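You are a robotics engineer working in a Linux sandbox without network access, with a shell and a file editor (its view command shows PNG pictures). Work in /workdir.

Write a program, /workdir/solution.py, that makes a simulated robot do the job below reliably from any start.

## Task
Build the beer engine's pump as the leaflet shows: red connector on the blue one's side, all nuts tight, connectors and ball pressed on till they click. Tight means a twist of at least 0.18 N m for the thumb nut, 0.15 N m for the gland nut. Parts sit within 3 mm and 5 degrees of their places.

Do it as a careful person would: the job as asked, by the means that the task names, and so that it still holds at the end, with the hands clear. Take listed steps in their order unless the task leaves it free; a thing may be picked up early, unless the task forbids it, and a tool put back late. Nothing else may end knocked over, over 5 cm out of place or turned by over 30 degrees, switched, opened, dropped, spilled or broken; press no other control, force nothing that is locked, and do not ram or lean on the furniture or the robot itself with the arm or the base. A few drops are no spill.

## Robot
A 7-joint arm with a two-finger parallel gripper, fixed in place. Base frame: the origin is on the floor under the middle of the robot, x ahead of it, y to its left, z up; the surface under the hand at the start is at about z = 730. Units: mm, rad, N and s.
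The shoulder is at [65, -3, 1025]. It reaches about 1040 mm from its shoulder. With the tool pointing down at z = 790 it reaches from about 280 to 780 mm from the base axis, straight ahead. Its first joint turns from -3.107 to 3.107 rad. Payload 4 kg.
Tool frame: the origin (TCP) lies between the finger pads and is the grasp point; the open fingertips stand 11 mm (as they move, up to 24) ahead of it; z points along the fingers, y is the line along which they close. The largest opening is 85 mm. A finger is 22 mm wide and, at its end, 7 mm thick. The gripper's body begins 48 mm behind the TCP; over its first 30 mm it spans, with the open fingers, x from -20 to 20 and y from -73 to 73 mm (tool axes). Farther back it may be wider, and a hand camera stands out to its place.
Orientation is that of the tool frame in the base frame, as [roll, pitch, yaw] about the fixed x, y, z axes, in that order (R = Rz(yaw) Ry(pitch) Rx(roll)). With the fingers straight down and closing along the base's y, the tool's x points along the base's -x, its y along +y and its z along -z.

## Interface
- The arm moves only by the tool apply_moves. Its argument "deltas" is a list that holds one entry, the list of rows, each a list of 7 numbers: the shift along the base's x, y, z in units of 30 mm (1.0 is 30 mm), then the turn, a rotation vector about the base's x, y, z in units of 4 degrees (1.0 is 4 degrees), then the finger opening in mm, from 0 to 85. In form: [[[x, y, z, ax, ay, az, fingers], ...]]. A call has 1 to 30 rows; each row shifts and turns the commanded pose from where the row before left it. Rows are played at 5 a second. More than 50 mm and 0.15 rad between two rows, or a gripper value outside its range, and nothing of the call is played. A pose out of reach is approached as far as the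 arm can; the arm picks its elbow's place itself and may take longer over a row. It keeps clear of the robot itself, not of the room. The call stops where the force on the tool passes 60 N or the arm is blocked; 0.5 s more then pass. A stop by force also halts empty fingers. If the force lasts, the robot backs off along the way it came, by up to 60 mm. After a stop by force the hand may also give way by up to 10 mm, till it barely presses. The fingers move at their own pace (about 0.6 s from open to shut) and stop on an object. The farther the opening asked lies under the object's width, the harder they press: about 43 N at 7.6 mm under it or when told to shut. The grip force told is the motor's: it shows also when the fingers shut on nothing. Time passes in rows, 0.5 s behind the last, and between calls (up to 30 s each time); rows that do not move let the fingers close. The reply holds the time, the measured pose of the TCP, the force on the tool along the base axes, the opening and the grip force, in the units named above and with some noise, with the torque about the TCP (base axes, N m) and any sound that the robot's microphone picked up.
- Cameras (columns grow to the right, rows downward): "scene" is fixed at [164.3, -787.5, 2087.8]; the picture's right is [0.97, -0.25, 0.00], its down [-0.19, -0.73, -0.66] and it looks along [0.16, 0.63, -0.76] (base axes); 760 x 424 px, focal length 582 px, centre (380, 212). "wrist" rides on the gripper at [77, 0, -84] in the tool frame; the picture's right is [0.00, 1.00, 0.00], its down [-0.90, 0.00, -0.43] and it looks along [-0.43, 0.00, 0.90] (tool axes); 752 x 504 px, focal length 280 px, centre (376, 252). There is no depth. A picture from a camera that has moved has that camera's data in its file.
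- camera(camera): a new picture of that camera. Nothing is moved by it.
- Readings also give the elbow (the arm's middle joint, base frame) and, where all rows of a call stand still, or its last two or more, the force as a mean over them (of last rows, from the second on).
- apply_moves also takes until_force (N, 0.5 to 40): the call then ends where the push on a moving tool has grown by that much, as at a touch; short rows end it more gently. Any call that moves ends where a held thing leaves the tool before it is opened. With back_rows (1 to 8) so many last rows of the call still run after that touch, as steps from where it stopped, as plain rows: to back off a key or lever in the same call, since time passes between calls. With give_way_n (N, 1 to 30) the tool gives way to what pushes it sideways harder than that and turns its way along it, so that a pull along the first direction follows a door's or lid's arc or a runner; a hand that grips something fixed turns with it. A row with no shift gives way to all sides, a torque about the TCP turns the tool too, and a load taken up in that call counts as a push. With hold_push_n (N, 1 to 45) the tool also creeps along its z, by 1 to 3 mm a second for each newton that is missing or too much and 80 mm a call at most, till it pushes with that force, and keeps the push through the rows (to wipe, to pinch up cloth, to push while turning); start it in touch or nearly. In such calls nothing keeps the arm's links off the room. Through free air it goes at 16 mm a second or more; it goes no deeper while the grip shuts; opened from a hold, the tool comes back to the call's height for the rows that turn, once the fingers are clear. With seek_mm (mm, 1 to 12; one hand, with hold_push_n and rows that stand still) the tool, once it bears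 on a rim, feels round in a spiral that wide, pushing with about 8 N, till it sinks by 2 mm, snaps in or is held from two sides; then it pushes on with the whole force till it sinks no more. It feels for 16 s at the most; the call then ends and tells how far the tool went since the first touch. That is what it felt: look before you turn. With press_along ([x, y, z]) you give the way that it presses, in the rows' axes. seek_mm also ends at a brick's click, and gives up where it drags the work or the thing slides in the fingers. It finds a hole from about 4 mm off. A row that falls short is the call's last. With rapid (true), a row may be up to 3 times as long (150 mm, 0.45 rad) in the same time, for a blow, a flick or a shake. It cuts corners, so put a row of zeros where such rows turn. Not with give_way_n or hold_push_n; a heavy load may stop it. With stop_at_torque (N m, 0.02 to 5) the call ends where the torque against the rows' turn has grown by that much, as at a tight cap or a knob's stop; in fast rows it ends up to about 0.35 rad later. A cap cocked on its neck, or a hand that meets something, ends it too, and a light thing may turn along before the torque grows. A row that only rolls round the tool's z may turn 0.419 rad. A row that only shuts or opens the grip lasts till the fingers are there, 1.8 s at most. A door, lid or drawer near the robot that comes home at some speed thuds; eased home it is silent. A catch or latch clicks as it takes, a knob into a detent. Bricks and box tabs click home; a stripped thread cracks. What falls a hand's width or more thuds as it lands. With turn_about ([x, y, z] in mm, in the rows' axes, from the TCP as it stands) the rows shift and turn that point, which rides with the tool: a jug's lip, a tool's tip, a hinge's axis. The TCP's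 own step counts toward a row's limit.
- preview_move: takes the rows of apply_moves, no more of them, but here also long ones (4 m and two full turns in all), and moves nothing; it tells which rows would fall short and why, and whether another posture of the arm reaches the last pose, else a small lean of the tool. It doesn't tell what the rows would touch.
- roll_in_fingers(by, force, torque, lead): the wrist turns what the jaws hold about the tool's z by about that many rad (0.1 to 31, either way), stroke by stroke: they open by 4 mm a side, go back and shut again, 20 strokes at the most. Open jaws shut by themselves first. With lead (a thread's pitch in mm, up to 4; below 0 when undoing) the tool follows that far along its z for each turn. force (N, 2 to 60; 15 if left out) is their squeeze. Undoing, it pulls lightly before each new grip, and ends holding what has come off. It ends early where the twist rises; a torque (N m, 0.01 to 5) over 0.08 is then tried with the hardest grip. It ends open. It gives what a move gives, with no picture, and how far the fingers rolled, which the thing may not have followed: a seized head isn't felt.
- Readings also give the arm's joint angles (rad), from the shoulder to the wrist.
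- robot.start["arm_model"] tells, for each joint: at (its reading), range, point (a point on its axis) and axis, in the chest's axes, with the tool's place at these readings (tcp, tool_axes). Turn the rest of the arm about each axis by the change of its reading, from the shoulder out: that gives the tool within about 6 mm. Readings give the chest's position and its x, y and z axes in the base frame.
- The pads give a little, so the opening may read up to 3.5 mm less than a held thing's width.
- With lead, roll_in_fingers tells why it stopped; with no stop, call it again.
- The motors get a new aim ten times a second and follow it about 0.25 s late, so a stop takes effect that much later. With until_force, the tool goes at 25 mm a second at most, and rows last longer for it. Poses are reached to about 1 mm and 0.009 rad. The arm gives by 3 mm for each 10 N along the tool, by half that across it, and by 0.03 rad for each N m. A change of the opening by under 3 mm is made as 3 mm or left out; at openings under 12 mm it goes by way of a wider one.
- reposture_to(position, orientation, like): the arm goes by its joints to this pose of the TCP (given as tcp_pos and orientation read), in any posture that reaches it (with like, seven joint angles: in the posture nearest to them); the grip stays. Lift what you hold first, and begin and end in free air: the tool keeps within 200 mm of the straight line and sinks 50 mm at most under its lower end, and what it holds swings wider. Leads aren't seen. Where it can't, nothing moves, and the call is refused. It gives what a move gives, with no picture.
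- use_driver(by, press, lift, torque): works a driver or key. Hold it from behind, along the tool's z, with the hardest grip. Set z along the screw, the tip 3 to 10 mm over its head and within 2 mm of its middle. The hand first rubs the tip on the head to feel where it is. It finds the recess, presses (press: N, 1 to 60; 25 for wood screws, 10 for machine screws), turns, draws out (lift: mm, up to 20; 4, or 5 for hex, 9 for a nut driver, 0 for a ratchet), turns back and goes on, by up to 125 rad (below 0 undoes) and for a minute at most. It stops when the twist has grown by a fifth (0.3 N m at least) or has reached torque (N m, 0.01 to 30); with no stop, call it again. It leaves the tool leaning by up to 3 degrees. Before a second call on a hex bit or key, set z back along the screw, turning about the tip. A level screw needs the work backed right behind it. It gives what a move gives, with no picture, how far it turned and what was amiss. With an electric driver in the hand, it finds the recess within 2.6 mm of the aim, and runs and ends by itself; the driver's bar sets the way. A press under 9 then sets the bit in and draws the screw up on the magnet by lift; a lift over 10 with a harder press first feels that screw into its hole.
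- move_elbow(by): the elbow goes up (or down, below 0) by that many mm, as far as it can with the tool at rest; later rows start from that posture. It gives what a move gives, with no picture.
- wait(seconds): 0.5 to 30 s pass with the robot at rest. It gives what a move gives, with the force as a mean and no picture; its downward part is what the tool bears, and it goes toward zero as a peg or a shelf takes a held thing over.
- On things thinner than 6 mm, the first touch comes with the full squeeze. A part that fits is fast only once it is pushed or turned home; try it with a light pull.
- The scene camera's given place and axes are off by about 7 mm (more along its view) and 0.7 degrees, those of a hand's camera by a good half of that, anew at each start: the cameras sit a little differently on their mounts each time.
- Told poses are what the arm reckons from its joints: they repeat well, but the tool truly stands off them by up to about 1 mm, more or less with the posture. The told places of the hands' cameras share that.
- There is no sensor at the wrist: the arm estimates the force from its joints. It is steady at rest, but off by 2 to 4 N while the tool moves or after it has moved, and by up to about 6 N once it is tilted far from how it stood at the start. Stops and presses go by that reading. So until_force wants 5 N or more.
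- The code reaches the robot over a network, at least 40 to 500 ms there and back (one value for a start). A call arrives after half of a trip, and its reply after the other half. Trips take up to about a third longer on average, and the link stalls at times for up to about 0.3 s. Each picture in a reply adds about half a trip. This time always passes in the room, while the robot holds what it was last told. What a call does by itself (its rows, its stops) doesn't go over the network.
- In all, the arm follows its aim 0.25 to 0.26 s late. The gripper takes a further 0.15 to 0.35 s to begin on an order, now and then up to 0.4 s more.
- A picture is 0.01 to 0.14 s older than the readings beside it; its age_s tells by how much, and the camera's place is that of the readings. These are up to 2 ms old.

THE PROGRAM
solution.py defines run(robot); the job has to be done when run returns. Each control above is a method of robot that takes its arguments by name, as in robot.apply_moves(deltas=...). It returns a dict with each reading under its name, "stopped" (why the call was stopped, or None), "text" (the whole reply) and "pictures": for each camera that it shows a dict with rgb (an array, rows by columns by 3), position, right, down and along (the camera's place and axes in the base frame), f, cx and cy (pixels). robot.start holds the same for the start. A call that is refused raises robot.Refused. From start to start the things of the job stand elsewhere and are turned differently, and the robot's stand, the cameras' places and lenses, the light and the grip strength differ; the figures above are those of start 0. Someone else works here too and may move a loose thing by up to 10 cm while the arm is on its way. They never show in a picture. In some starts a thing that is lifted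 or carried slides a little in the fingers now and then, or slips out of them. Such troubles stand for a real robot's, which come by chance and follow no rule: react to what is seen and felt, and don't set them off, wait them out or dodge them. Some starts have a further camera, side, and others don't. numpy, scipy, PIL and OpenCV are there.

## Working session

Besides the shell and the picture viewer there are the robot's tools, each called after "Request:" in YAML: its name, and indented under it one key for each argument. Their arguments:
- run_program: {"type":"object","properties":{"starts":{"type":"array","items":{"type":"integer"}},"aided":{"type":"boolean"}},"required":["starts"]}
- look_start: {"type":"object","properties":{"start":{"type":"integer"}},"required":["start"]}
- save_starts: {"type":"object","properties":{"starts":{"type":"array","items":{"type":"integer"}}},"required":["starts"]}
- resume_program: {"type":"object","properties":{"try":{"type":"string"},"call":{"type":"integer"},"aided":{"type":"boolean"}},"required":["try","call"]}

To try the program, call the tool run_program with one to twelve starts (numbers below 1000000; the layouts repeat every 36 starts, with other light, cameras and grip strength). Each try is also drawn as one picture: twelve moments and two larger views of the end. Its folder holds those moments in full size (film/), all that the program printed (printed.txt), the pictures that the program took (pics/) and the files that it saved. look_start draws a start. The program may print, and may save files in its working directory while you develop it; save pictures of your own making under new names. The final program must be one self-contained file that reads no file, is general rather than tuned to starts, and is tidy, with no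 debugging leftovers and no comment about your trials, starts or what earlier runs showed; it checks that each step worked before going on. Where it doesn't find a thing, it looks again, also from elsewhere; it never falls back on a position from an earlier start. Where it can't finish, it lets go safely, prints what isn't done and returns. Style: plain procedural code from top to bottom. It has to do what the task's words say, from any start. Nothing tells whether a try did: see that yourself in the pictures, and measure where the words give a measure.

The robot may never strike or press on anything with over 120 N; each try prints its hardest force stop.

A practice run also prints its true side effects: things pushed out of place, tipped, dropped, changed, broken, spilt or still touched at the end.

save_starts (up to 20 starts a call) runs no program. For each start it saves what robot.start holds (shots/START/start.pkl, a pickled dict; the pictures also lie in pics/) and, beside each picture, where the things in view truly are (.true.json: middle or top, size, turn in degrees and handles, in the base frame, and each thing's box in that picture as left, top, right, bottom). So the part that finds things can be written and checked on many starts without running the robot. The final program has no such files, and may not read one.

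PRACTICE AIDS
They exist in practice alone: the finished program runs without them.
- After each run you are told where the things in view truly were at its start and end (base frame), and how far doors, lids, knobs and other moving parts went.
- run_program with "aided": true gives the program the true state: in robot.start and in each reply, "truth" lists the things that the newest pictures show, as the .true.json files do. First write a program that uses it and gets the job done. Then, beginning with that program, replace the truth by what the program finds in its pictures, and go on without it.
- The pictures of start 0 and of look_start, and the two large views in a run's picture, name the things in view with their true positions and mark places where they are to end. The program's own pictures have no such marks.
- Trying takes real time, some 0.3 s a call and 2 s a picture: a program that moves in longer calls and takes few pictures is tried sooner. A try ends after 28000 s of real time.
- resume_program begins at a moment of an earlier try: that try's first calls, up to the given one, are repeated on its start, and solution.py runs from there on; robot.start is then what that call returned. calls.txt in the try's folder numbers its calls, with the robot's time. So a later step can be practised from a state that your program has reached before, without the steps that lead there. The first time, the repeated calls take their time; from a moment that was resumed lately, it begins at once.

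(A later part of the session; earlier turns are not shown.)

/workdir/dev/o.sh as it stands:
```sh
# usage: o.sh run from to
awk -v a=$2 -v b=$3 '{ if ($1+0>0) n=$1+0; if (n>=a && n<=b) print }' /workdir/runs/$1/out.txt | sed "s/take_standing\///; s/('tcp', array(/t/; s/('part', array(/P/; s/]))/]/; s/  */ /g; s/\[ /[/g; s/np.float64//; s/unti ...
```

```bash
cd /workdir; cat src/e_handling.py
```

```text
# ---------------------------------------------------------------- what stands where

def on_pump(x, y, height):
    return pump["p"] + pump["R"] @ [x, y, height]


def pump_parts(but=None):
    """The base and the fitted parts, each as kind, place and axes."""
    places = {"base": (0, 0, 0), **pump["fitted"]} if "p" in pump else {}
    return [(kind_of(name), on_pump(*place), pump["R"]) for name, place in places.items() if name != but]


def screens_but(name):
    """The placed shapes that may hide a part: the pump and what the hand holds."""
    parts = pump_parts(name) + ([(kind_of(arm["held"]), *held_pose())] if arm["held"] else [])
    return [(SHAPES[kind], p, R) for kind, p, R in parts]


def floor_at(points):
    """The z of the table under these points, or of a flat face of the pump where there is one."""
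    z = np.full(points.shape[:-1], TABLE)
    for kind, p, R in pump_parts():
        x, y, _ = np.moveaxis((points - p) @ R, -1, 0)
        for _, x0, x1, y0, y1, _, high in (piece for piece in SHAPES[kind] if piece[0] == "slab"):
            z = np.where((x0 < x) & (x < x1) & (y0 < y) & (y < y1), np.maximum(z, p[2] + high), z)
    return z


def columns_of(kind, p, R):
    columns = []
    for what, *size in SHAPES[kind]:
        if what == "slab":
            top = p + R @ [np.mean(size[0:2]), np.mean(size[2:4]), size[5] + 1.5]
            half = (size[1] - size[0]) / 2, (size[3] - size[2]) / 2
            columns.append(column(top, top[2] - TABLE, 0.5, half, np.arctan2(R[1, 0], R[0, 0])))
        elif what == "globe":
            middle = p + R[:, 2] * size[1]
            columns.append(column(middle, middle[2] - TABLE + size[0], size[0]))
        elif what != "rim":
            radius, low, high, x, y = size
            a, b = p + R @ [x, y, low], p + R @ [x, y, high]
            if stance(R) != "lying":
                columns.append(column(b, max(a[2], b[2]) - TABLE + 2, radius + 0.3))
            else:
                columns.append(column((a + b) / 2, max(a[2], b[2]) - TABLE + radius, 0, ((high - low) / 2, radius),
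                                      np.arctan2(R[1, 2], R[0, 2])))
    return columns


def obstacles(but=None):
    parts = pump_parts(but) + [(kind_of(name), *pose) for name, pose in things.items() if name not in (but, arm["held"], "base")]
    return room["columns"] + [one for part in parts for one in columns_of(*part)]


def tallest_loose():
    """The top of the tallest loose part: it may have been put somewhere else meanwhile."""
    return max([TABLE + 30] + [one[2] for name, pose in things.items() if name != arm["held"]
                               for one in columns_of(kind_of(name), *pose)])


def held_pose():
    t, Q = arm["hold"]
    return arm["p"] + arm["R"] @ t, arm["R"] @ Q


def load_points():
    """Points on the held part, in the tool frame."""
    if not arm["held"]:
        return np.zeros((0, 3))
    t, Q = arm["hold"]
    shape = SHAPES[kind_of(arm["held"])]
    return np.vstack([outline(shape, eye, 6)[0] for eye in (Q[2] * 500 + 1, -Q[2] * 500 + 1)] + [np.zeros(3)]) @ Q.T + t


# ---------------------------------------------------------------- looking about

def viewpoint(target, distance, yaw, lean=0.0, back=0.23):
    """The pose from which the camera sees the target, back rad off the fingers' direction."""
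    R = hand_axes(yaw, lean)
    return target - R @ [77 - distance * np.sin(back), 0, distance * np.cos(back) - 84], R


def look_from(poses, grip=None):
    """A view from each of these poses that can be taken up, raised where something stands in the way."""
    views = []
    for p, R in poses:
        skin, columns = np.vstack([hand_points(85 if grip is None else grip), load_points()]) @ R.T, obstacles()
        p = next((q for q in (drawn_in(p, R, p[2] + up) for up in range(0, 300, 10))
                  if gap_to(skin + q, columns) > 20 and reachable(q, R)), None)
        if p is not None:
            try:
                travel(p, R, grip)
            except Trouble:
                if arm["held"] or np.linalg.norm(arm["force"]) > 25:
                    raise
            views.append(look())
    return views


def sweep():
    """Views of the whole bench from fairly near."""
    poses = []
    for r, lean, angles in ((660, 0.35, np.arange(1.6, -0.9, -0.3)), (430, 0.25, np.arange(-0.8, 1.6, 0.4))):
        poses += [(polar(a, r, TABLE + 240), hand_axes(a, lean)) for a in angles
                  if cv2.pointPolygonTest(room["outline"], tuple(polar(a, r + 40, 0)[:2]), False) > 0]
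    return look_from(poses, 85)


def look_round(spot, distance, swings):
    """Views of a spot from these sides."""
    lean = np.clip((distance_out(spot) - 550) / 500, 0, 0.6)
    return look_from([viewpoint(spot, distance, bearing(spot) + swing, lean) for swing in swings], 85)


def find(name):
    """Looks for a part round about its last place, then all over the bench, and makes sure of it from near."""
    spots = [things.pop(name)[0]] if name in things else []
    spots += [fallen[name], pump["p"]] if name in fallen else []
    views = []
    for spot in spots + [None]:
        views += sweep() if spot is None else look_round(spot, 330, (-1.8, -0.6, 0.6, 1.8) if name in fallen else (-0.6, 0.6))
        p, R, sure = search(name, views, [520, 200], 700) if spot is None else search(name, views, spot, 200)
        if sure > 0.3 and name != "base":
            things[name] = p, R
            p = p + R[:, 2] * (LYING[kind_of(name)][2] if stance(R) == "lying" else 5)
            close = look_round(p, 170, (-1.2, 0, 1.2))
            del things[name]
            p, R, sure = search(name, close, p, 40)
        if sure_enough(kind_of(name), sure):
            things[name] = p, R
            return
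    raise Trouble("it is not to be found")


def confirm(name, views):
    """Fits a part anew to these views. Tells whether it still is about where it was."""
    kind = kind_of(name)
    p, R, sure = refit(name, *things[name], views, True)
    if not sure_enough(kind, sure):
        p, R, sure = search(name, views, things[name][0], 130)
        if not sure_enough(kind, sure):
            find(name)
            return False
    same = np.linalg.norm(p - things[name][0]) < 4 and np.linalg.norm(R - things[name][1]) < 0.2
    things[name] = p, R
    return same


# ---------------------------------------------------------------- taking and setting down

ROUND = np.radians(np.arange(0, 360, 10))
FAR_LEANS = (0.0, 0.2, -0.2, 0.35, -0.35, 0.5, 0.62, 0.74, 0.85, 0.95)


def standing_hold(kind, lean):
    """Where a standing part's bottom lies in the tool frame when it is taken with this lean."""
    tip, _, width, _ = GRIPS[kind]
    x = -np.clip(lean / 0.3, -1, 1) * 6.6
    up = np.array([np.sin(lean), 0, -np.cos(lean)])
    return np.array([x, 0, finger_reach(width)]) - up * (tip + (11 - abs(x)) * abs(np.sin(lean)))


def standing_grasps(kind, pose, lean):
    """Ways to take a standing part: the tool's pose, the opening before, the width held."""
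    for yaw in ROUND + np.arctan2(pose[1][1, 0], pose[1][0, 0]):
        R = hand_axes(yaw, lean)
        yield pose[0] - R @ standing_hold(kind, lean), R, GRIPS[kind][1], GRIPS[kind][2]


def low_grasp(point, yaw, lean, width):
    """A grasp round a point of a toppled part, with the fingertips just off the floor."""
    R, height = hand_axes(yaw, lean), point[2] - floor_at(point) - 1.2
    x = -np.clip(lean / 0.6, -1, 1) * (11 - min(height / 1.35, 6))
    deep = (height - (11 - abs(x)) * abs(np.sin(lean))) / np.cos(lean)
    return point - R @ [x, 0, finger_reach(width) - min(deep, 12)], R, width + 18, width


def lying_grasp(kind, pose, lean, swing):
    """A way to take a lying part, the camera turned by swing from its top end: by its sides or by its ends."""
    p, A = pose
    yaw = np.arctan2(A[1, 2], A[0, 2]) + swing
    if abs(np.sin(swing)) > 0.7:
        return low_grasp(p + A[:, 2] * height_of(kind) / 2, yaw, lean, height_of(kind))
    return low_grasp(p + A[:, 2] * LYING[kind][3], yaw, lean, GRIPS[kind][2])


def grasps(kind, pose, lean):
    """The ways to take a part with this lean, however it rests."""
    if stance(pose[1]) == "standing":
        return list(standing_grasps(kind, pose, lean))
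    if stance(pose[1]) == "overturned":
        middle = pose[0] - UP * height_of(kind) / 2
        return [low_grasp(middle + 3 * lean * heading(yaw), yaw, lean, OVERTURNING[kind]) for yaw in ROUND]
    swings = [0, np.pi] + [np.pi / 2, -np.pi / 2] * (20 < height_of(kind) < 45)
    swings += [0.25, -0.25, np.pi + 0.25, np.pi - 0.25] * (kind in CLICKING and lean > 0.3)
    return [lying_grasp(kind, pose, lean, swing) for swing in swings]


def best_pose(choices, columns, headroom, least=2.0):
    """Of these choices (place, axes, opening, ...), the clearest one within reach, or None."""
    best, most = None, -np.inf
    for choice in choices:
        p, R, opening = choice[:3]
        if reachable(p, R) and reachable(p + UP * headroom, R):
            gap, (joints, stretch) = hand_gap(p, R, opening, columns), joints_for(p, R)
            failures = sum(np.linalg.norm(p - q) < 150 and np.linalg.norm(R - Q) < 0.4 for q, Q in arm["failed poses"])
            worth = min(gap, 12) - abs(joints[4:]) @ [2, 0, 1] - max(stretch - 705, 0) / 10 - 20 * failures
            if gap > least and worth > most:
                best, most = choice, worth
    return best


def best_grasp(name, pose, choices):
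    kind = kind_of(name)
    own = [one for one in columns_of(kind, *pose) if kind in ("base", "top block")
           and one[3] > 1 and np.hypot(one[0] - pose[0][0], one[1] - pose[0][1]) > 9]
    floor = TABLE if kind == "base" else floor_at(pose[0])
    columns = [one for one in obstacles(name) + own if one[2] > floor + 2]
    return best_pose(choices, columns, 65 if kind in ("barrel", "piston") else 40)


def any_grasp(name):
    for lean in FAR_LEANS:
        grasp = best_grasp(name, things[name], grasps(kind_of(name), things[name], lean))
        if grasp:
            return grasp
    return None


def check_hold(view):
    """Makes sure that the held part is still in the fingers. Gives its pose as the view shows it, and how well."""
    name, kind = arm["held"], kind_of(arm["held"])
    slack, reaches = (1.5, (5, 3, 2, 1.2, 1)) if kind in RINGS else (0.7, (3, 2, 1.2, 1))
    p, R, share = fit(SHAPES[kind], *held_pose(), [view], [slack, slack, 0, 0, 0, 0.03 * (kind == "top block")], (), reaches)
    if kind in RINGS and share < 0.45:
        fallen[name] = arm["p"] * [1, 1, 0] + UP * TABLE
        raise Trouble("it does not show on the fingers")
    if kind not in RINGS and (arm["width"] < arm["held width"] - 4 or arm["reply"]["grip_force"] < 0.8):
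        fallen[name] = arm["p"] * [1, 1, 0] + UP * TABLE
        arm["held"] = None
        del things[name]
        raise Trouble("it slipped out of the fingers")
    return p, R, share


def check_firm(view):
    """Makes sure that the held part has not slid or tipped in the fingers since it was taken."""
    shape, (p, R), firm = SHAPES[kind_of(arm["held"])], held_pose(), check_hold(view)
    shifts = np.array([[x, 0, z] for x in range(-10, 11) for z in range(-10, 11)]) @ arm["R"].T
    pads = arm["p"] + arm["R"][:, 2] * 18
    tipped = [(pads + T @ (p - pads), T @ R) for T in (turn(arm["R"][:, 1] * a) for a in np.arange(-0.32, 0.33, 0.08))]
    scores = np.array([agreement([view], shape, q, Q, shifts) for q, Q in tipped])
    i, j = np.unravel_index(scores.argmax(), scores.shape)
    slid = fit(shape, tipped[i][0] + shifts[j], tipped[i][1], [view], [2, 2, 2, 0.04, 0.04, 0], (), (3, 2, 1.2, 1))
    q, Q, _ = slid if slid[2] > firm[2] + 0.2 else firm
    points = edges_in(view, shape, p, R)[0]
    if np.linalg.norm(project(view, points @ Q.T + q) - project(view, points @ R.T + p), axis=1).sum() > 5 * len(points):
        raise Trouble("it has slid in the fingers")


def take(name, choose):
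    """Looks at a part, grips it by the grasp that choose() gives, and lifts it. False where there is no grasp."""
    kind = kind_of(name)
    for _ in range(6):
        grasp = choose()
        if grasp is None:
            return False
        p, R, opening, width = grasp
        t, Q = (things[name][0] - p) @ R, R.T @ things[name][1]
        views = (look_from([(p - R[:, 2] * 125, R)], opening)
                 or look_from([viewpoint(things[name][0], 220, yaw_of(R), 0.3)], opening)
                 or look_from([viewpoint(things[name][0], 300, bearing(p), 0.4)], opening))
        if not confirm(name, views):
            continue
        over = max(one[2] for one in columns_of(kind, *things[name])) + finger_reach(opening) + 16 - p[2]
        travel(drawn_in(things[name][0] - R @ t, R, p[2] + min(over, 60)), R)
        views.append(look())
        if not (confirm(name, views[-1:]) and confirm(name, views)):
            continue
        R = things[name][1] @ Q.T
        p = things[name][0] - R @ t
        if move(p + UP * 3, R, step=10, until_force=12):
            rise(40)
            continue
        settle(p + UP * 3, R)
        shift(-UP * 3)
        set_grip(width - SOFT[kind] if kind in SOFT else 0)
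        pause()
        if abs(arm["width"] - width) > 4 or arm["reply"]["grip_force"] < 1 and kind not in RINGS:
            set_grip(opening)
            rise(40)
            continue
        arm["held"], arm["held width"], arm["opening"] = name, arm["width"], opening
        middle = (things[name][0] - arm["p"]) @ arm["R"]
        arm["hold"] = np.array([t[0] if kind in RINGS else middle[0], t[1], middle[2]]), Q
        if kind != "base":
            shift(UP * 28, step=7)
            p, R, _ = check_hold(look())
            arm["hold"] = (p - arm["p"]) @ arm["R"], arm["R"].T @ R
        return True
    raise Trouble("it could not be gripped")


def hand_for(p, R):
    """The tool's pose that gives the held part this pose."""
    t, Q = arm["hold"]
    return p - R @ Q.T @ t, R @ Q.T


def levelled(Q, most=np.pi):
    """The axes of a part held as Q, with the camera toward the base's x and the tool leant to set the part upright."""
    return hand_axes(0, np.clip(np.arctan2(Q[0, 2], -Q[2, 2]), -most, most)) @ Q


def let_go(opening, by=40):
    arm["held"] = None
    set_grip(opening)
    rise(by)


def free_spots(name, near):
    """Places on the bench with room round them, the better ones first."""
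    columns = obstacles(name) + room["kept free"]
    size = max(one[3] + np.hypot(one[4], one[5]) for one in columns_of(kind_of(name), *things[name]))
    ranked = []
    for spot in (polar(a, r, TABLE) for r in range(380, 661, 20) for a in np.arange(-0.7, 1.5, 20 / r)):
        if cv2.pointPolygonTest(room["outline"], (spot[0], spot[1]), True) > size + 45:
            space = min(gap_to(spot[None], [one], 200) - 0.4 * (one[2] - TABLE) for one in columns) - size
            if space > 10:
                ranked.append((min(space, 70) - np.linalg.norm(spot - near) / 25 - abs(distance_out(spot) - 540) / 12, spot))
    return [spot for _, spot in sorted(ranked, key=lambda one: -one[0])]


def set_down(axes, suits=lambda pose: True):
    """Sets the held part on a free spot, with one of these axes(spot), in a pose that suits."""
    name, (t, Q) = arm["held"], arm["hold"]
    columns, middle = obstacles(), height_of(kind_of(name)) / 2
    skin = hand_points(arm["width"])
    load = np.vstack([load_points(), skin[skin[:, 2] > 0] + [0, 0, 0.5]])
    for spot in free_spots(name, things[name][0])[:120]:
        choices = []
        for A in axes(spot):
            p, R = hand_for(spot - A[:, 2] * middle, A)
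            p = p + UP * (TABLE - (load @ R[2]).min() - p[2])
            choices.append((p, R, arm["opening"], (p + R @ t, A)))
        choice = best_pose(choices, columns, 45, 4.0)
        if choice and suits(choice[3]):
            break
    else:
        return False
    p, R, opening, pose = choice
    travel(p + UP * 20, R)
    move(p + UP * 5, step=8, until_force=8) or shift(-UP * 6, step=1.5, until_force=6)
    things[name] = pose
    let_go(opening)
    return True


def as_held(spot):
    """The held part's axes as they were on the bench, turned every way."""
    return [about_z(yaw) @ things[arm["held"]][1] for yaw in ROUND]


def take_anyhow(name):
    """Takes a part by any grasp; a neighbour that stands in the hand's way is put aside first."""
    for other in sorted(set(things) - {name}, key=lambda other: np.linalg.norm(things[other][0] - things[name][0])):
        if take(name, lambda: any_grasp(name)):
            return
        if np.linalg.norm(things[other][0] - things[name][0]) < 220 and take(other, lambda: any_grasp(other)):
            room["kept free"].append(column(things[name][0], 0, 150))
            done = set_down(as_held)
            room["kept free"].pop()
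            if not done:
                raise Trouble("there is no room to clear the way")
    if not take(name, lambda: any_grasp(name)):
        raise Trouble("the hand cannot get at it")


def move_aside(name, suits=lambda pose: True):
    """Takes a part in any way and sets it where it suits, or at least nearer to hand."""
    take_anyhow(name)
    if not (set_down(as_held, suits) or set_down(as_held)):
        raise Trouble("there is no room to set it down")


def raising_grasp(name, pose):
    """A slanting grasp from which a toppled part can be turned upright, or over its edge."""
    kind = kind_of(name)
    if stance(pose[1]) == "lying":
        return best_grasp(name, pose, [lying_grasp(kind, pose, 0.9, np.pi), lying_grasp(kind, pose, -0.68, 0)])
    return best_grasp(name, pose, grasps(kind, pose, 1.05)) if stance(pose[1]) == "overturned" else None


def stand_up(name):
    """Stands a toppled part on its bottom."""
    def top_to_robot(spot):
        A = things[name][1]
        return [about_z(bearing(spot) + np.pi + off - np.arctan2(A[1, 2], A[0, 2])) @ A for off in (0, 0.3, -0.3)]

    for _ in range(7):
        if stance(things[name][1]) == "standing":
            return
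        if take(name, lambda: raising_grasp(name, things[name])):
            raised = levelled(arm["hold"][1], 0.9)
            if set_down(lambda spot: [about_z(yaw) @ raised for yaw in ROUND]) and name in fallen:
                find(name)
        elif stance(things[name][1]) != "standing":
            take_anyhow(name)
            if not set_down(top_to_robot, lambda pose: raising_grasp(name, pose)):
                set_down(as_held)
        if arm["held"]:
            raise Trouble("there is no room to set it down")
    raise Trouble("it could not be stood up")


def take_standing(name, lean, suits=lambda grasp: True):
    """Takes a part upright with this lean; first stands it up or brings it nearer where that is needed."""
    def grasp_at(pose):
        choices = [one for one in standing_grasps(kind_of(name), pose, lean) if suits((pose, one))]
        return best_grasp(name, pose, choices) if stance(pose[1]) == "standing" else None

    if name not in things:
        find(name)
    for _ in range(4):
        stand_up(name)
        if take(name, lambda: grasp_at(things[name])):
            return
        if stance(things[name][1]) == "standing":
            move_aside(name, grasp_at)
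    raise Trouble("no grasp for it was found")
```

```bash
cd /workdir; cat src/f_steps.py
```

```text
# ---------------------------------------------------------------- the pump

# The leaflet's steps: the part, its spot on the pump, the height at which its bottom meets the pump,
# and the height at which it ends.
STEPS = [("foot valve", (0, 0), 41, 26), ("bottom seal", (0, 0), 52, 26), ("barrel", (0, 0), 54, 34),
         ("piston", (0, 0), 130, 41), ("flap valve", (0, 0), 201, 63), ("top seal", (0, 0), 130, 123),
         ("top block", (0, 0), 201, 123.5)]
STEPS += [(f"thumb nut {n + 1}", STUDS[corner], 156, 144) for n, corner in enumerate((0, 2, 1, 3))]
STEPS += [("gland seal", (0, 0), 201, 158), ("gland nut", (0, 0), 201, 150), ("blue connector", INLET, 38, 26),
          ("red connector", OUTLET, 156, 144), ("ball", (0, 0), 201, 188)]
# The heights from which some parts fall into place, since the fingers cannot follow them.
DROPS = {"bottom seal": 35, "flap valve": 160, "top seal": 124}
ROD_END = [rod(5, 125, 146.3), rod(3.5, 146.3, 157.5)]
LEADS = {"thumb nut": 1.0, "gland nut": 1.5}
TWIST = 0.3


def refit_pump(views, slack=4.0):
    """Fits the base anew to these views. Gives how far it has shifted, or None where it does not show."""
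    p, R, share = fit(SHAPES["base"], pump["p"], pump["R"], views, [slack, slack, 0, 0, 0, slack / 100], screens_but("base"))
    if share < 0.4:
        return None
    moved = np.linalg.norm(p - pump["p"]) + 60 * np.linalg.norm(R - pump["R"])
    pump["p"], pump["R"] = p, R
    return moved


def inspect(height, swings=(-0.9, 0.9)):
    """Looks at the pump from two sides and takes its place from that; searches for it if it has been moved."""
    for distance in (190, 330, 420):
        a, grip = bearing(pump["p"]), None if arm["held"] else 60
        pump["views"] = look_from([viewpoint(on_pump(0, 0, height), distance, a + swing, 0, 0.33)
                                   for swing in sorted(swings, key=lambda s: abs(wrap(a + s - yaw_of(arm["R"]))))], grip)
        if refit_pump(pump["views"]) is not None:
            return
        shifts = cells([0, 0], 120, 3, -TABLE).reshape(-1, 3)
        turned = [about_z(a) @ pump["R"] for a in np.arange(-0.6, 0.61, 0.1)]
        scores = np.array([agreement(pump["views"], SHAPES["base"], pump["p"], R, shifts, screens_but("base")) for R in turned])
        i, j = np.unravel_index(scores.argmax(), scores.shape)
        before = pump["p"], pump["R"]
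        pump["p"], pump["R"] = pump["p"] + shifts[j], turned[i]
        if refit_pump(pump["views"]) is not None:
            return
        pump["p"], pump["R"] = before
    raise Trouble("the pump is not to be seen")


def survey():
    """Finds the bench, the base and the parts, and trims the camera's mount on the base."""
    rise(max(1090 - arm["p"][2], 1))
    things.clear()
    pump.pop("p", None)
    change_posture(polar(-0.45, 420, 1090), hand_axes(-0.45, 0.3))
    ring = [-0.45, 0, 0.45, 0.9, 1.35]
    views = look_from([(polar(a, 400, 1040), hand_axes(a, 0.5)) for a in ring]
                      + [(polar(a, 580, 1045), hand_axes(a, 0.65)) for a in ring[::-1]], 85)
    learn_bench(views)
    map_room(views)
    p, R, sure = search("base", views, [520, 200], 550)
    if sure < 0.36:
        views += sweep()
        p, R, sure = search("base", views, [520, 200], 550)
        if sure < 0.36:
            raise Trouble("the pump's base is not to be found")
    pump["p"], pump["R"] = p, R
    poses = [viewpoint(p + UP * 40, distance, bearing(p) + swing, lean) for swing, lean, distance in (
        (-2.6, 0, 380), (-1.57, 0, 300), (-0.7, 0.5, 370), (0, 0, 300), (0.7, 0.5, 330), (1.57, 0, 300), (2.6, 0, 320))]
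    close = look_from([(np.array([*q[:2], max(q[2], TABLE + 215)]), Q) for q, Q in poses], 85)
    for tries_left in (1, 0):
        trim = arm["trim"]
        p, R, share = fit(SHAPES["base"], p, R, close, [10, 10, 0, 0, 0, 0.1], reaches=(8, 6, 4, 3, 2, 1.5, 1.2, 1), trim=True)
        if share > 0.55:
            break
        if not tries_left:
            raise Trouble("the pump's base does not keep its place")
        arm["trim"] = trim
        inspect(40)
        close = look_from([(q + pump["p"] - p, Q) for q, Q in poses], 85)
        p, R = pump["p"], pump["R"]
    pump["p"], pump["R"], pump["views"] = p, R, close
    views = [aim_camera(view, arm["trim"]) for view in views + close]
    map_room(views)
    names = sorted((step[0] for step in STEPS), key=lambda name: name in ("barrel", "ball"))
    for more_views in (list, sweep):
        if len(things) < len(names):
            views, layers = views + more_views(), {}
            for name in (name for name in names if name not in things):
                p, R, sure = search(name, views, [520, 200], 700, layers)
                if sure_enough(kind_of(name), sure):
                    things[name] = p, R


def within_reach(p, R):
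    """Whether the hand can work on a pump that stands so."""
    a, tab = bearing(p), np.arctan2(R[1, 0], R[0, 0]) - np.pi / 2
    poses = [(p + UP * 310, hand_axes(a))] + [(p + R @ [*stud, 222], hand_axes(a)) for stud in STUDS]
    blue = any(reachable(p + R @ [*INLET, 115], hand_axes(tab + off, -0.15)) for off in (0, 0.3, -0.3))
    return blue and all(reachable(*pose) for pose in poses)


def draw_base_nearer():
    """Where the base stands too far off, slides it nearer by as little as will do."""
    for _ in range(3):
        p, R = pump["p"], pump["R"]
        if within_reach(p, R):
            return
        choices = []
        for far, off, spin in np.ndindex(15, 7, 5):
            q, Q = p - (far + 1) * 10 * heading(bearing(p) + (off - 3) * 0.25), about_z((spin - 2) * 0.15) @ R
            if within_reach(q + 5 * heading(bearing(q)), Q):
                swept = [columns_of("base", (p + q) / 2, R)[0], columns_of("base", q, Q)[0]]
                rim_points = outline(SHAPES["base"][:1], UP * 999, 8)[0] @ Q.T + q
                blocking = [name for name, pose in things.items() if gap_to(
                    outline(SHAPES[kind_of(name)], pose[1][2] * 999 + 1, 8)[0] @ pose[1].T * [1, 1, 0] + pose[0] * [1, 1, 0]
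                    + UP * TABLE, swept) < 14]
                if gap_to(rim_points, room["columns"]) > 10:
                    choices.append((10 * far + 8 * abs(spin - 2) + 12 * len(blocking), q, Q, blocking))
        _, q, Q, blocking = min(choices, key=lambda one: one[0])
        room["kept free"] = columns_of("base", q, Q)
        for name in blocking:
            move_aside(name)
        room["kept free"] = []
        things["base"] = p, R
        gripped = take("base", lambda: any_grasp("base"))
        p, R = things.pop("base")
        if not gripped:
            raise Trouble("the hand cannot get at the base")
        arm["held"] = None
        move(*hand_for(q, Q), step=4)
        pump["p"], pump["R"] = held_pose()
        let_go(arm["opening"], 150)
        inspect(40)


def clear_pump():
    """Puts aside the parts that the hand could not get at once the pump has grown."""
    for n, (name, *_) in enumerate(STEPS):
        if name in things and np.linalg.norm(things[name][0] - pump["p"]) < 250:
            pump["fitted"] = {other: np.array([*spot, seat]) for other, spot, _, seat in STEPS[:n]}
            hemmed_in = any_grasp(name) is None
            pump["fitted"] = {}
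            if hemmed_in and any_grasp(name):
                move_aside(name)


# ---------------------------------------------------------------- fitting a part

def fitting_poses(kind, t, A, point, spins=None):
    """Tool poses that set a part, held with its bottom at t and the axes A, upright on a point of the pump."""
    if kind == "top block":
        axes = [pump["R"]]
    else:
        axes = [about_z(yaw) @ pump["R"] @ levelled(A) for yaw in ROUND]
    return [(point - B @ A.T @ t, B @ A.T, max(GRIPS[kind][2:])) for B in axes]


def best_fitting(kind, t, A, spot, entry, seat):
    """The tool's pose at the part's deepest point, with the hand turned clear of the pump."""
    point = on_pump(*spot, DROPS.get(kind, seat))
    columns = [one for one in obstacles() if np.hypot(one[0] - point[0], one[1] - point[1]) > 5 or one[4]]
    headroom = max(entry, 201 * (kind == "top seal")) + 25 - (point[2] - TABLE)
    return best_pose(fitting_poses(kind, t, A, point), columns, headroom, -0.5)


def take_to_fit(name, spot, entry, seat):
    """Takes a part with the least lean that lets the hand fit it."""
    kind = kind_of(name)
    if kind == "top block":
        return take_standing(name, 0, lambda both: best_fitting(
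            kind, standing_hold(kind, 0), both[1][1].T @ both[0][1], spot, entry, seat))
    for lean in (-0.15, -0.2, -0.1, -0.3, 0, -0.36) if kind == "blue connector" else (0, 0.15, 0.3):
        if best_fitting(kind, standing_hold(kind, lean), hand_axes(0, lean).T, spot, entry, seat):
            return take_standing(name, lean)
    raise Trouble("the hand has no room at the pump")


def sight(kind, spot, views):
    """Where the pictures show the thing that this part goes on or into, in the pump's own x and y."""
    if kind in ("piston", "top seal"):
        owner, shape, offset = "barrel", SHAPES["barrel"], (0, 0)
    elif kind == "red connector":
        owner, shape, offset = "top block", [NIPPLE], OUTLET
    elif kind == "thumb nut":
        owner, shape, offset = "base", [rod(2.5, 144, 154.8, *spot)], spot
    elif kind == "blue connector":
        owner, shape, offset = "base", [rod(4.6, 24.6, 36, *spot)], spot
    elif "piston" in pump["fitted"]:
        owner, shape, offset = "piston", ROD_END, (0, 0)
    else:
        owner, shape, offset = "base", [rod(20.2, 24.6, 38.4), rim(9.1, 38.4)], (0, 0)
    before = on_pump(*pump["fitted"].get(owner, (0, 0, 0)))
    p, _, share = fit(shape, before, pump["R"], views, [1.5, 1.5, 0, 0, 0, 0], screens_but(owner))
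    place = ((p if share > 0.3 else before) - pump["p"]) @ pump["R"]
    if owner != "base":
        pump["fitted"][owner] = place
    return place[:2] + offset


def height_held():
    return held_pose()[0][2] - TABLE


def hold_at(xy, height, step=12.0):
    """Sets the held part upright over a spot of the pump, its bottom at this height."""
    A = held_pose()[1]
    A = pump["R"] if arm["held"] == "top block" else turn(np.cross(A[:, 2], UP)) @ A
    p, R = hand_for(on_pump(*xy, height), A)
    if move(p, R, step=step, until_force=10):
        return False
    settle(p, R, arm["hold"][0])
    return True


def lower(height, force=7, step=3.0):
    """Lowers the held part till its bottom is at this height or it meets something."""
    shift(UP * (height - height_held()), step=step, until_force=force)
    return height_held()


def bring(name, spot, entry, seat):
    """Carries the held part over its spot and measures both. Gives the spot as it is seen."""
    kind = kind_of(name)
    for _ in range(3):
        pose = best_fitting(kind, *arm["hold"], spot, entry, seat)
        if pose is None:
            raise Trouble("the hand has no room at the pump")
        over = max(entry + 25, 165 if entry < 60 and spot == (0, 0) else 0, 215 * (kind == "top seal"))
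        travel(drawn_in(pose[0], pose[1], TABLE + over - (pose[1] @ arm["hold"][0])[2]), pose[1])
        view = look()
        check_firm(view)
        before = pump["p"], pump["R"]
        moved = refit_pump([view])
        pump["p"], pump["R"] = before
        if kind == "top block" or moved is not None and moved < 4:
            break
        inspect(entry)
    views = pump["views"] + [view]
    xy = sight(kind, spot, views)
    if over > entry + 25:
        hold_at(xy, entry + 22, 20)
        views.append(look())
        check_firm(views[-1])
        xy = sight(kind, spot, views)
    return xy


def feel_in(xy, start, aim, enough, force=7):
    """Lowers the held part from start toward aim; where it stops above enough, tries again a little to each side."""
    for n in range(20):
        off = 0.55 * np.sqrt(n) * heading(2.4 * n)[:2]
        if hold_at(xy + off, start) and lower(aim, force) < enough:
            return xy + off
        stuck = height_held()
        shift(UP * 4, step=4)
        start = min(start, stuck + 3)
        if n % 3 == 0:
            check_firm(look())
    raise Trouble("it does not go on")


def screw_tight(kind):
    """Turns the nut between the fingers till its twist has risen. Gives how far the fingers rolled for that."""
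    rolled = 0.0
    for _ in range(10):
        reply = note(arm["robot"].roll_in_fingers(by=31, force=15, torque=TWIST, lead=LEADS[kind]), True)
        arm["grip"] = min(arm["width"], 85.0)
        rolled += reply["fingers rolled"]
        if "twist" in reply["text"]:
            return rolled
    return np.inf


def press(forces):
    """Presses down, harder each time, till a click is heard."""
    for force in forces:
        play([(arm["aim p"], arm["aim R"])] * 6, hold_push_n=force, press_along=[0, 0, -1])
        if "heard" in arm["reply"]["text"]:
            break
    clicked = "heard" in arm["reply"]["text"]
    shift(UP * np.clip(0.25 * arm["force"][2], 0, 10))
    return clicked


def seen_in_place(name, swings=(-0.9, 0.9)):
    """Looks where a fitted part has come to rest. Tells whether it shows on its seat."""
    kind, place = kind_of(name), pump["fitted"][name]
    inspect(min(place[2] + height_of(kind), 170), swings)
    views, others = pump["views"], screens_but(name)
    fits = [fit(SHAPES[kind], on_pump(*place) + UP * up, pump["R"], views, [1.5, 1.5, 2, 0.05, 0.05, 0.02], others, (3, 2, 1.2, 1))
            for up in (0, 4)]
    p, R, share = max(fits, key=lambda one: one[2])
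    if share < 0.5 or kind in SOFT and paint(views, kind, p, R, others) < 0.15:
        return False
    place[:2] = ((p - pump["p"]) @ pump["R"])[:2]
    return True


def tighten_again(name):
    """Grips a nut on the pump and turns it till it is tight. Tells whether it was so already."""
    kind, (x, y, seat) = kind_of(name), pump["fitted"][name]
    hold = standing_hold(kind, 0), hand_axes(0).T
    pose = best_fitting(kind, *hold, (x, y), seat + 5, seat)
    if pose is None:
        raise Trouble("the hand has no room at the pump")
    p, R, opening = pose
    travel(p + UP * 25, R, opening)
    pump["views"].append(look())
    p = on_pump(*sight(kind, (x, y), pump["views"]), seat) - R @ hold[0]
    if move(p, R, step=5, until_force=10):
        inspect(seat)
        raise Trouble("the hand does not get round it")
    settle(p, R)
    rolled = screw_tight(kind)
    let_go(opening, 30)
    if rolled == np.inf:
        raise Trouble("it does not get tight")
    return rolled < 1.5


def tighten_all(kind):
    """Goes round the nuts of a kind till none gives any more, since each lets the others loosen a little."""
    for _ in range(3):
        if all([tighten_again(name) for name in pump["fitted"] if kind_of(name) == kind]):
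            break


def press_home(name):
    """Presses on a part's top with the shut fingertips. Tells whether it clicked."""
    kind, (x, y, seat) = kind_of(name), pump["fitted"][name]
    top = on_pump(x, y, seat + height_of(kind))
    for lean in (0, -0.15, -0.3):
        axes = [hand_axes(yaw, lean) for yaw in ROUND + np.arctan2(pump["R"][1, 0], pump["R"][0, 0])]
        tip = np.array([-np.sign(lean) * 6, 0, finger_reach(0)])
        pose = best_pose([(top - R @ tip, R, 0) for R in axes], obstacles(name), 30, 0.0)
        if pose:
            travel(pose[0] + UP * 22, pose[1], 0)
            move(pose[0], step=3, until_force=7)
            clicked = press((20, 30, 40))
            rise(25)
            return clicked
    raise Trouble("the hand has no room at the pump")


def put_on(name, spot, entry, seat):
    """Fetches a part, feels it into its place and makes it fast there."""
    kind = kind_of(name)
    take_to_fit(name, spot, entry, seat)
    xy = bring(name, spot, entry, seat)
    if kind in DROPS:
        xy = feel_in(xy, entry + 3, DROPS[kind], DROPS[kind] + 5, 6)
    elif kind == "top block":
        feel_in(xy, entry + 3, 153, 156, 8)
        xy = feel_in(np.zeros(2), 153, seat - 4, seat + 8, 10)
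    elif kind in LEADS:
        xy = feel_in(xy, entry + 3, seat, seat + 9, 6)
    elif kind in CLICKING:
        xy = feel_in(xy, entry + 3, seat, entry - 3.5, 8)
    else:
        xy = feel_in(xy, entry + 3, seat - 3, seat + 3)
    if kind in CLICKING and press((18, 25)):
        pump["clicked"].add(name)
    del things[name]
    pump["fitted"][name] = np.array([*xy, seat])
    arm["held"] = None
    if kind in LEADS:
        screw_tight(kind)
    let_go(GRIPS[kind][3], 25)


def do_step(name, spot, entry, seat):
    """One step of the leaflet, with its checks."""
    kind = kind_of(name)
    if name not in pump["fitted"]:
        put_on(name, spot, entry, seat)
    if not seen_in_place(name) and kind in SOFT and not seen_in_place(name, (-1.6, 0, 1.6)):
        del pump["fitted"][name]
        fallen[name] = pump["p"]
        raise Trouble("it does not show in its place")
    if name in ("thumb nut 4", "gland nut"):
        tighten_all(kind)
    if kind in CLICKING and name not in pump["clicked"] and not press_home(name):
        raise Trouble("it did not click")


# ---------------------------------------------------------------- the job

def free_hand():
    """Gets the hand clear and sets down what it still holds."""
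    if not arm["held"] and arm["reply"]["grip_force"] > 3:
        set_grip(min(arm["width"] + 12, 85))
    rise(30)
    if arm["held"] and not set_down(as_held):
        raise Trouble("there is no room to set it down")
    room["kept free"] = []
    things.pop("base", None)


def persist(what, action, *arguments):
    """Tries an action a few times; after a mishap it frees the hand and finds what fell. Tells whether it came off."""
    for attempt in range(5):
        try:
            if attempt:
                free_hand()
            for name in [name for name in fallen if name not in things and name not in pump["fitted"]]:
                find(name)
            action(*arguments)
            return True
        except Exception as trouble:
            print(f"{what}: {trouble}")
    return False


def run(robot):
    arm.update({"robot": robot, "held": None, "grip": 85.0, "trim": np.zeros(6), "failed poses": []})
    pump.update({"fitted": {}, "clicked": set()})
    room.update({"columns": [], "kept free": []})
    note(robot.start, True)
    steps = list(STEPS)
    if persist("looking over the bench", survey):
        persist("drawing the base nearer", draw_base_nearer)
        persist("making room round the base", clear_pump)
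        while steps and persist(steps[0][0], do_step, *steps[0]):
            steps.pop(0)
    persist("freeing the hand", free_hand)
    persist("lifting the hand", rise, 70)
    print("Not done: " + ", ".join(step[0] for step in steps) if steps else "The pump is built.")
```

```bash
cd /workdir; ls runs/026_start205; tail -25 runs/026_start205/out.txt | cut -c1-260; cat runs/026_start205/printed.txt; tail -5 runs/026_start205/calls.txt | cut -c1-300; cat dev/vt.py; cat dev/v.py; cat dev/p.py
```

```text
calls.txt
film
film.png
out.txt
pics
printed.txt
solution.py
  57 93s draw_base_nearer/move_aside/set_down/let_go/rise   ('tcp', array([623.1, 258.9, 796.6])) F [-3.4  0.5  0.1] w 14.8 0.1 q [-0.03  0.03  1.05 -0.09] 
  58 96s draw_base_nearer/take/look_from/travel   ('tcp', array([524. , 513.9, 931.3])) F [ 0.   1.6 -1.6] w 58.8 0.1 q [-0.1   0.09  1.68  0.04] 
  59 97s draw_base_nearer/take/look_from/travel   ('tcp', array([525.8, 515.3, 924.6])) F [-1.1  0.2 -1. ] w 58.8 0.1 q [-0.1   0.09  1.67  0.04] 
  60 pic 21 draw_base_nearer/take/look_from/look
    > confirm base True [535.65 526.38 730.  ] [0. 0. 1.] 0.85
  61 98s draw_base_nearer/take/travel   ('tcp', array([524.5, 514.4, 929.7])) F [-1.3  0.6 -2.4] w 58.8 0.1 q [-0.1   0.09  1.68  0.04] 
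  62 100s draw_base_nearer/take/travel   ('tcp', array([535.1, 526.4, 839.7])) F [ 0.5 -0.1 -0.7] w 58.8 0.1 q [-0.1   0.09  1.51  0.03] 
  63 pic 22 draw_base_nearer/take/look
    > confirm base True [535.85 526.3  730.  ] [0. 0. 1.] 0.81
    > confirm base True [535.78 526.33 730.  ] [0. 0. 1.] 0.83
  64 103s draw_base_nearer/take  until_force=12 ('tcp', array([535.1, 526.3, 783. ])) F [-0.9  0.2 -1. ] w 58.8 0.0 q [-0.1   0.09  1.38  0.03] 
  65 104s draw_base_nearer/take/settle   ('tcp', array([535.8, 526.8, 782.7])) F [-1.8  1.1 -1.1] w 58.8 0.0 q [-0.1   0.09  1.38  0.02] 
  66 105s draw_base_nearer/take/settle   ('tcp', array([535.8, 526.9, 783.8])) F [-1.9  0.8 -1.3] w 58.8 0.0 q [-0.1   0.09  1.38  0.02] 
  67 106s draw_base_nearer/take/settle   ('tcp', array([536.2, 525.6, 783.3])) F [-1.8  1.2 -1. ] w 58.8 0.0 q [-0.1   0.09  1.37  0.03] 
  68 106s draw_base_nearer/take   ('tcp', array([535.7, 525.6, 780.1])) F [-0.4  1.3  0.5] w 58.8 0.0 q [-0.1   0.09  1.37  0.03] 
  69 108s draw_base_nearer/take/set_grip   ('tcp', array([534.8, 526.4, 780.6])) F [-2.2  3.   0.8] w 42.0 36.4 q [-0.1   0.09  1.37  0.03] 
  70 109s draw_base_nearer/take/pause wait  ('tcp', array([534.8, 526.4, 780.6])) F [-2.3  2.9  0.8] w 42.0 35.7 q [-0.1   0.09  1.37  0.03] 
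  71 114s draw_base_nearer   ('tcp', array([476.9, 481.3, 781.1])) F [ 8.2  6.7 -0.1] w 41.2 33.2 q [-0.1   0.1   1.03 -0.04] 
  72 116s draw_base_nearer/let_go/set_grip   ('tcp', array([477. , 481.3, 781.1])) F [-1.5  1.6 -0.4] w 58.0 0.1 q [-0.1   0.1   1.03 -0.04] 
  73 118s draw_base_nearer/let_go/rise   ('tcp', array([468.1, 481.8, 929.9])) F [-0.6  0.7 -1.9] w 58.0 0.0 q [-0.12  0.09  1.39 -0.03] 
  74 120s draw_base_nearer/inspect/look_from/travel   ('tcp', array([479.2, 466. , 926.5])) F [-0.8 -1.5  0. ] w 60.8 0.0 q [-0.3   0.24  1.39  0.81] 
  75 pic 23 draw_base_nearer/inspect/look_from/look
  76 124s draw_base_nearer/inspect/look_from/travel   ('tcp', array([461.4, 482.3, 926.6])) F [-0.2  0.2 -1.4] w 60.8 0.1 q [ 0.08 -0.06  1.36 -0.88] 
  77 pic 24 draw_base_nearer/inspect/look_from/look
    > refit_pump None [478.09 482.29 730.52] 0.32
73 117.9 s apply_moves
74 120.1 s apply_moves
75 120.3 s camera
76 124.0 s apply_moves
77 124.1 s camera
import sys,os,json,glob,pickle,time,re; sys.path.insert(0,'/workdir/dev')
import numpy as np,cv2
from util import load,sheet
for f in sorted(glob.glob('/workdir/src/[a-f]_*.py')): exec(compile(open(f).read(),f,'exec'),globals())
np.set_printoptions(precision=2,suppress=True,linewidth=170)
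arm['trim']=np.zeros(6); arm['failed poses']=[]
NAME={'pump base':'base','pump barrel':'barrel','rod ball':'ball','inlet connector':'blue connector','outlet connector':'red connector'}
def runlog(d):
    L=json.load(open(d+'/log.json'))['log']; f=[x for x in sorted(glob.glob(d+'/pics/*.png'),key=lambda x:int(os.path.basename(x).split('_')[0])) if not os.path.basename(x).startswith('000')]
    f=f[-len(L):]; return [dict(file=a,tag=l[0],cam=l[1],p=np.array(l[2]),R=Rotation.from_euler('xyz',l[3]).as_matrix(),w=l[4],truth=l[6] if len(l)>6 else None) for a,l in zip(f,L)]
def V(e): return make_view(load(e['file']),e['p'],e['R'],e['w'])
def truepose(t):
    n=NAME.get(t['name'],t['name']); y=np.radians(t['yaw']); c=np.array(t['centre'])
    if n=='base': return np.array([*c[:2],730])+about_z(y)@[0,18.5,0],about_z(y)
    if t['tilt']>60:
        R=about_z(y)@turn([np.radians(t['tilt']),0,0]); return c-R[:,2]*t['size'][2]/2,R
    return np.array([*c[:2],(t['foot_top_z'][0]+t['foot_top_z'][1]-t['size'][2])/2]),about_z(y)
def alltruth(L):
    T={}
    for e in L:
        for t in e['truth'] or []: T.setdefault((NAME.get(t['name'],t['name']),tuple(t['centre']) if t['name']=='thumb nut' else 0),t)
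    return [(k[0],t) for k,t in T.items()]
def draw(view,items,S=4,pad=10,size=None,tag='',gamma=.75):
    P=[];
    for shape,p,R in items:
        pts,_=edges_in(view,shape,p,R,gap=2.5); P.append(project(view,pts@R.T+p))
    A=np.vstack(P)
    if len(A)==0: A=np.array([[376,252.]])
    lo=np.maximum(A.min(0)-pad,0).astype(int); hi=np.minimum(A.max(0)+pad,[752,504]).astype(int)
    if size: S=size/(hi-lo).max()
    im=(255*(view['rgb'][lo[1]:hi[1],lo[0]:hi[0]]/255)**gamma).clip(0,255).astype(np.uint8); im=cv2.resize(im,None,fx=S,fy=S,interpolation=cv2.INTER_CUBIC)
    for u in (A-lo+.5)*S-.5: cv2.circle(im,(int(u[0]*16),int(u[1]*16)),8,(255,0,255),-1,cv2.LINE_AA,4)
    cv2.putText(im,tag,(2,11),0,.4,(255,255,0)); return im
def plog(run):
    d='/workdir/runs/'+run; L=pickle.load(open(d+'/pics.pkl','rb'))
    f=[x for x in sorted(glob.glob(d+'/pics/*.png'),key=lambda x:int(os.path.basename(x).split('_')[0])) if not os.path.basename(x).startswith('000')]
    for e,a in zip(L,f): e['file']=a
    return [None]+L
def VV(e): arm['trim']=e['trim']; return V(e)
def state(run,call=10**9):
    fs=sorted((int(re.findall(r'state(\d+)',f)[0]),f) for f in glob.glob('/workdir/runs/'+run+'/state*.pkl')); f=[x for x in fs if x[0]<=call] or fs[:1]
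    a,t,p,r=pickle.load(open(f[-1][1],'rb')); arm.update(a); things.clear(); things.update(t); pump.clear(); pump.update(p); room.update(r)
def restore(e):
    arm.update(p=e['p'],R=e['R'],width=e['w'],held=e['held'],hold=e['hold'],trim=e['trim']); pump['p'],pump['R'],pump['fitted']=e['pump'][0],e['pump'][1],dict(e['pump'][2]); things.clear(); things.update(e['things'])
"""v.py cols scale run:pic[,pic..] ... [crop=x0,y0,x1,y1]"""
from vt import *
cols=int(sys.argv[1]); sc=float(sys.argv[2]); ims=[]; crop=None
for a in sys.argv[3:]:
    if a.startswith('crop='): crop=list(map(int,a[5:].split(','))); continue
    run,n=a.split(':'); L=plog(run)
    for i in n.split(','):
        e=L[int(i)]; im=load(e['file'])['rgb']
        if crop: im=im[crop[1]:crop[3],crop[0]:crop[2]]
        im=cv2.resize((255*(im/255.)**0.8).astype(np.uint8),None,fx=sc,fy=sc,interpolation=cv2.INTER_AREA if sc<1 else cv2.INTER_CUBIC); cv2.putText(im,run[9:]+':'+i+' '+e['tag'].split(':')[0],(3,12),0,.42,(255,0,255)); ims.append(im)
sheet(ims,cols)
from vt import *
for i,e in enumerate(plog(sys.argv[1])):
    if e and re.search(sys.argv[2],e['tag']): print(i,end=',')
print()
```

```bash
cd /workdir; ls runs/026_start205/pics | tail -8; bash dev/o.sh 026_start205 0 57 170 | tail -48; free -m; nproc
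```

```text
073_wrist.json
073_wrist.png
077_wrist.json
077_wrist.png
091_wrist.json
091_wrist.png
094_wrist.json
094_wrist.png
 28 pic 13 survey/lf/look
 29 50s survey/lf/travel t[514.4, 501.5, 977.7] F [-0.5 0.8 0.4] w 85.2 0.0 q [-0.23 0.2 1.76 -0.03] 
 30 pic 14 survey/lf/look
 31 52s survey/lf/travel t[528.3, 406.8, 977.2] F [0.3 0.4 -0.7] w 85.2 0.0 q [-0.67 0.03 0.9 0.91] 
 32 pic 15 survey/lf/look
 33 56s survey/lf/travel t[519.4, 496.3, 978. ] F [0.9 -1.8 1.7] w 85.2 0.0 q [-0.51 0.46 1.79 1.5 ] 
 34 pic 16 survey/lf/look
 35 58s survey/lf/travel t[509.5, 494.5, 996.7] F [-0.1 -0.5 -0.3] w 85.2 0.1 q [-0.58 0.52 1.81 2.51] 
 36 pic 17 survey/lf/look
 > search foot valve [386.51 639.82 730. ] [0. 0. 1.] 0.91
 > search bottom seal [208.25 641.91 730. ] [0. 0. 1.] 0.92
 > search piston [283.13 421.37 730. ] [0. 0. 1.] 0.86
 > search flap valve [283.86 619.19 730. ] [0. 0. 1.] 0.84
 > search top seal [415.66 394.45 730. ] [0. 0. 1.] 0.9
 > search top block [797.14 209.43 730. ] [0. 0. 1.] 0.82
 > search thumb nut 1 [435.72 253.47 730. ] [0. 0. 1.] 0.88
 > search thumb nut 2 [330.63 546.01 730. ] [0. 0. 1.] 0.9
 > search thumb nut 3 [681.88 372.26 730. ] [0. 0. 1.] 0.85
 > search thumb nut 4 [437.1 685.45 730. ] [0. 0. 1.] 0.91
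 > search gland seal [645.38 416.61 730. ] [0. 0. 1.] 0.93
 > search gland nut [539.36 186.54 730. ] [0. 0. 1.] 0.84
 > search blue connector [543.77 324.87 739.29] [0.33 0.94 0. ] 0.87
 > search red connector [577.97 394.77 739.29] [1. -0.07 0. ] 0.85
 > search barrel [194.84 541.09 730. ] [0. 0. 1.] 0.6
 > search ball [623.82 96.16 737.61] [0.96 0.24 0.12] 0.73
 > survey [535.98 526.41 730. ] [0.72 -1.59 -1.24 2.19 -0.81 -0.68] 16 10
 37 70s draw_base_nearer/move_aside/take_anyhow/take/lf/travel t[414.6, 394.4, 928.5] F [0.7 2.6 -0.4] w 14.0 0.1 q [-0.18 0.11 1.15 -0.04] 
 38 71s draw_base_nearer/move_aside/take_anyhow/take/lf/travel t[415.4, 394.5, 883.2] F [-0.2 -0.1 -1.1] w 14.0 0.0 q [-0.17 0.12 1.03 -0.05] 
 39 pic 18 draw_base_nearer/move_aside/take_anyhow/take/lf/look
 > confirm top seal True [415.66 394.31 730. ] [0. 0. 1.] 0.9
 40 72s draw_base_nearer/move_aside/take_anyhow/take/travel t[414.7, 393.8, 794.6] F [-0.1 1.7 0.4] w 14.0 0.0 q [-0.15 0.14 0.83 -0.07] 
 41 73s draw_base_nearer/move_aside/take_anyhow/take/travel t[414.7, 394.3, 780.2] F [-2. 2.1 0.5] w 14.0 0.0 q [-0.15 0.15 0.79 -0.07] 
 42 pic 19 draw_base_nearer/move_aside/take_anyhow/take/look
 > confirm top seal True [415.59 394.45 730. ] [0. 0. 1.] 0.85
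 > confirm top seal True [415.63 394.4 730. ] [0. 0. 1.] 0.87
 43 74s draw_base_nearer/move_aside/take_anyhow/take uf=12 t[415.1, 394.5, 761.2] F [-2.6 2. 1.4] w 14.0 0.0 q [-0.14 0.15 0.75 -0.08] 
 47 78s draw_base_nearer/move_aside/take_anyhow/take t[415.2, 394.7, 758.2] F [-1.5 1.1 0.2] w 14.0 0.0 q [-0.13 0.16 0.75 -0.09] 
 48 79s draw_base_nearer/move_aside/take_anyhow/take/set_grip t[415.2, 394.8, 758.3] F [-1.7 1. 0.2] w 32.8 0.0 q [-0.13 0.16 0.75 -0.09] 
 49 80s draw_base_nearer/move_aside/take_anyhow/take/pause wait t[415.2, 394.8, 758.3] F [-1.5 1. 0.3] w 32.8 0.0 q [-0.13 0.16 0.75 -0.09] 
 50 82s draw_base_nearer/move_aside/take_anyhow/take P[177.61, 22.01, 28. ] F [-0.2 -0.3 -2.5] w 32.8 0.1 q [-0.14 0.15 0.81 -0.08] 
 51 pic 20 draw_base_nearer/move_aside/take_anyhow/take/look
 > check_hold top seal [-0.08 0.78 0. ] 0.76
 52 85s draw_base_nearer/move_aside/set_down/travel P[107.7 , 261.45, 183.89] F [-1.6 1.4 -0.3] w 32.8 0.0 q [-0.04 0.02 1.39 -0.08] 
 53 87s draw_base_nearer/move_aside/set_down/travel P[107.53, 261.13, 18.79] F [-3.2 0.1 0.4] w 32.8 0.2 q [-0.03 0.03 1.01 -0.09] 
 54 88s draw_base_nearer/move_aside/set_down uf=8 P[107.4 , 260.98, 4.39] F [-3.8 0.2 0.3] w 32.4 0.0 q [-0.03 0.03 0.99 -0.09] 
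 55 90s draw_base_nearer/move_aside/set_down uf=6 P[107.7 , 260.78, -1.01] F [-3. -0.3 2.7] w 32.8 0.0 q [-0.03 0.03 0.98 -0.09] 
 56 92s draw_base_nearer/move_aside/set_down/let_go/set_grip t[622.7, 258.8, 756.1] F [-3.1 0. 0.7] w 11.6 0.1 q [-0.03 0.03 0.97 -0.1 ] 
 57 93s draw_base_nearer/move_aside/set_down/let_go/rise t[623.1, 258.9, 796.6] F [-3.4 0.5 0.1] w 14.8 0.1 q [-0.03 0.03 1.05 -0.09] 
               total        used        free      shared  buff/cache   available
Mem:            3984         343        3680          13         169        3641
Swap:              0           0           0
2
```

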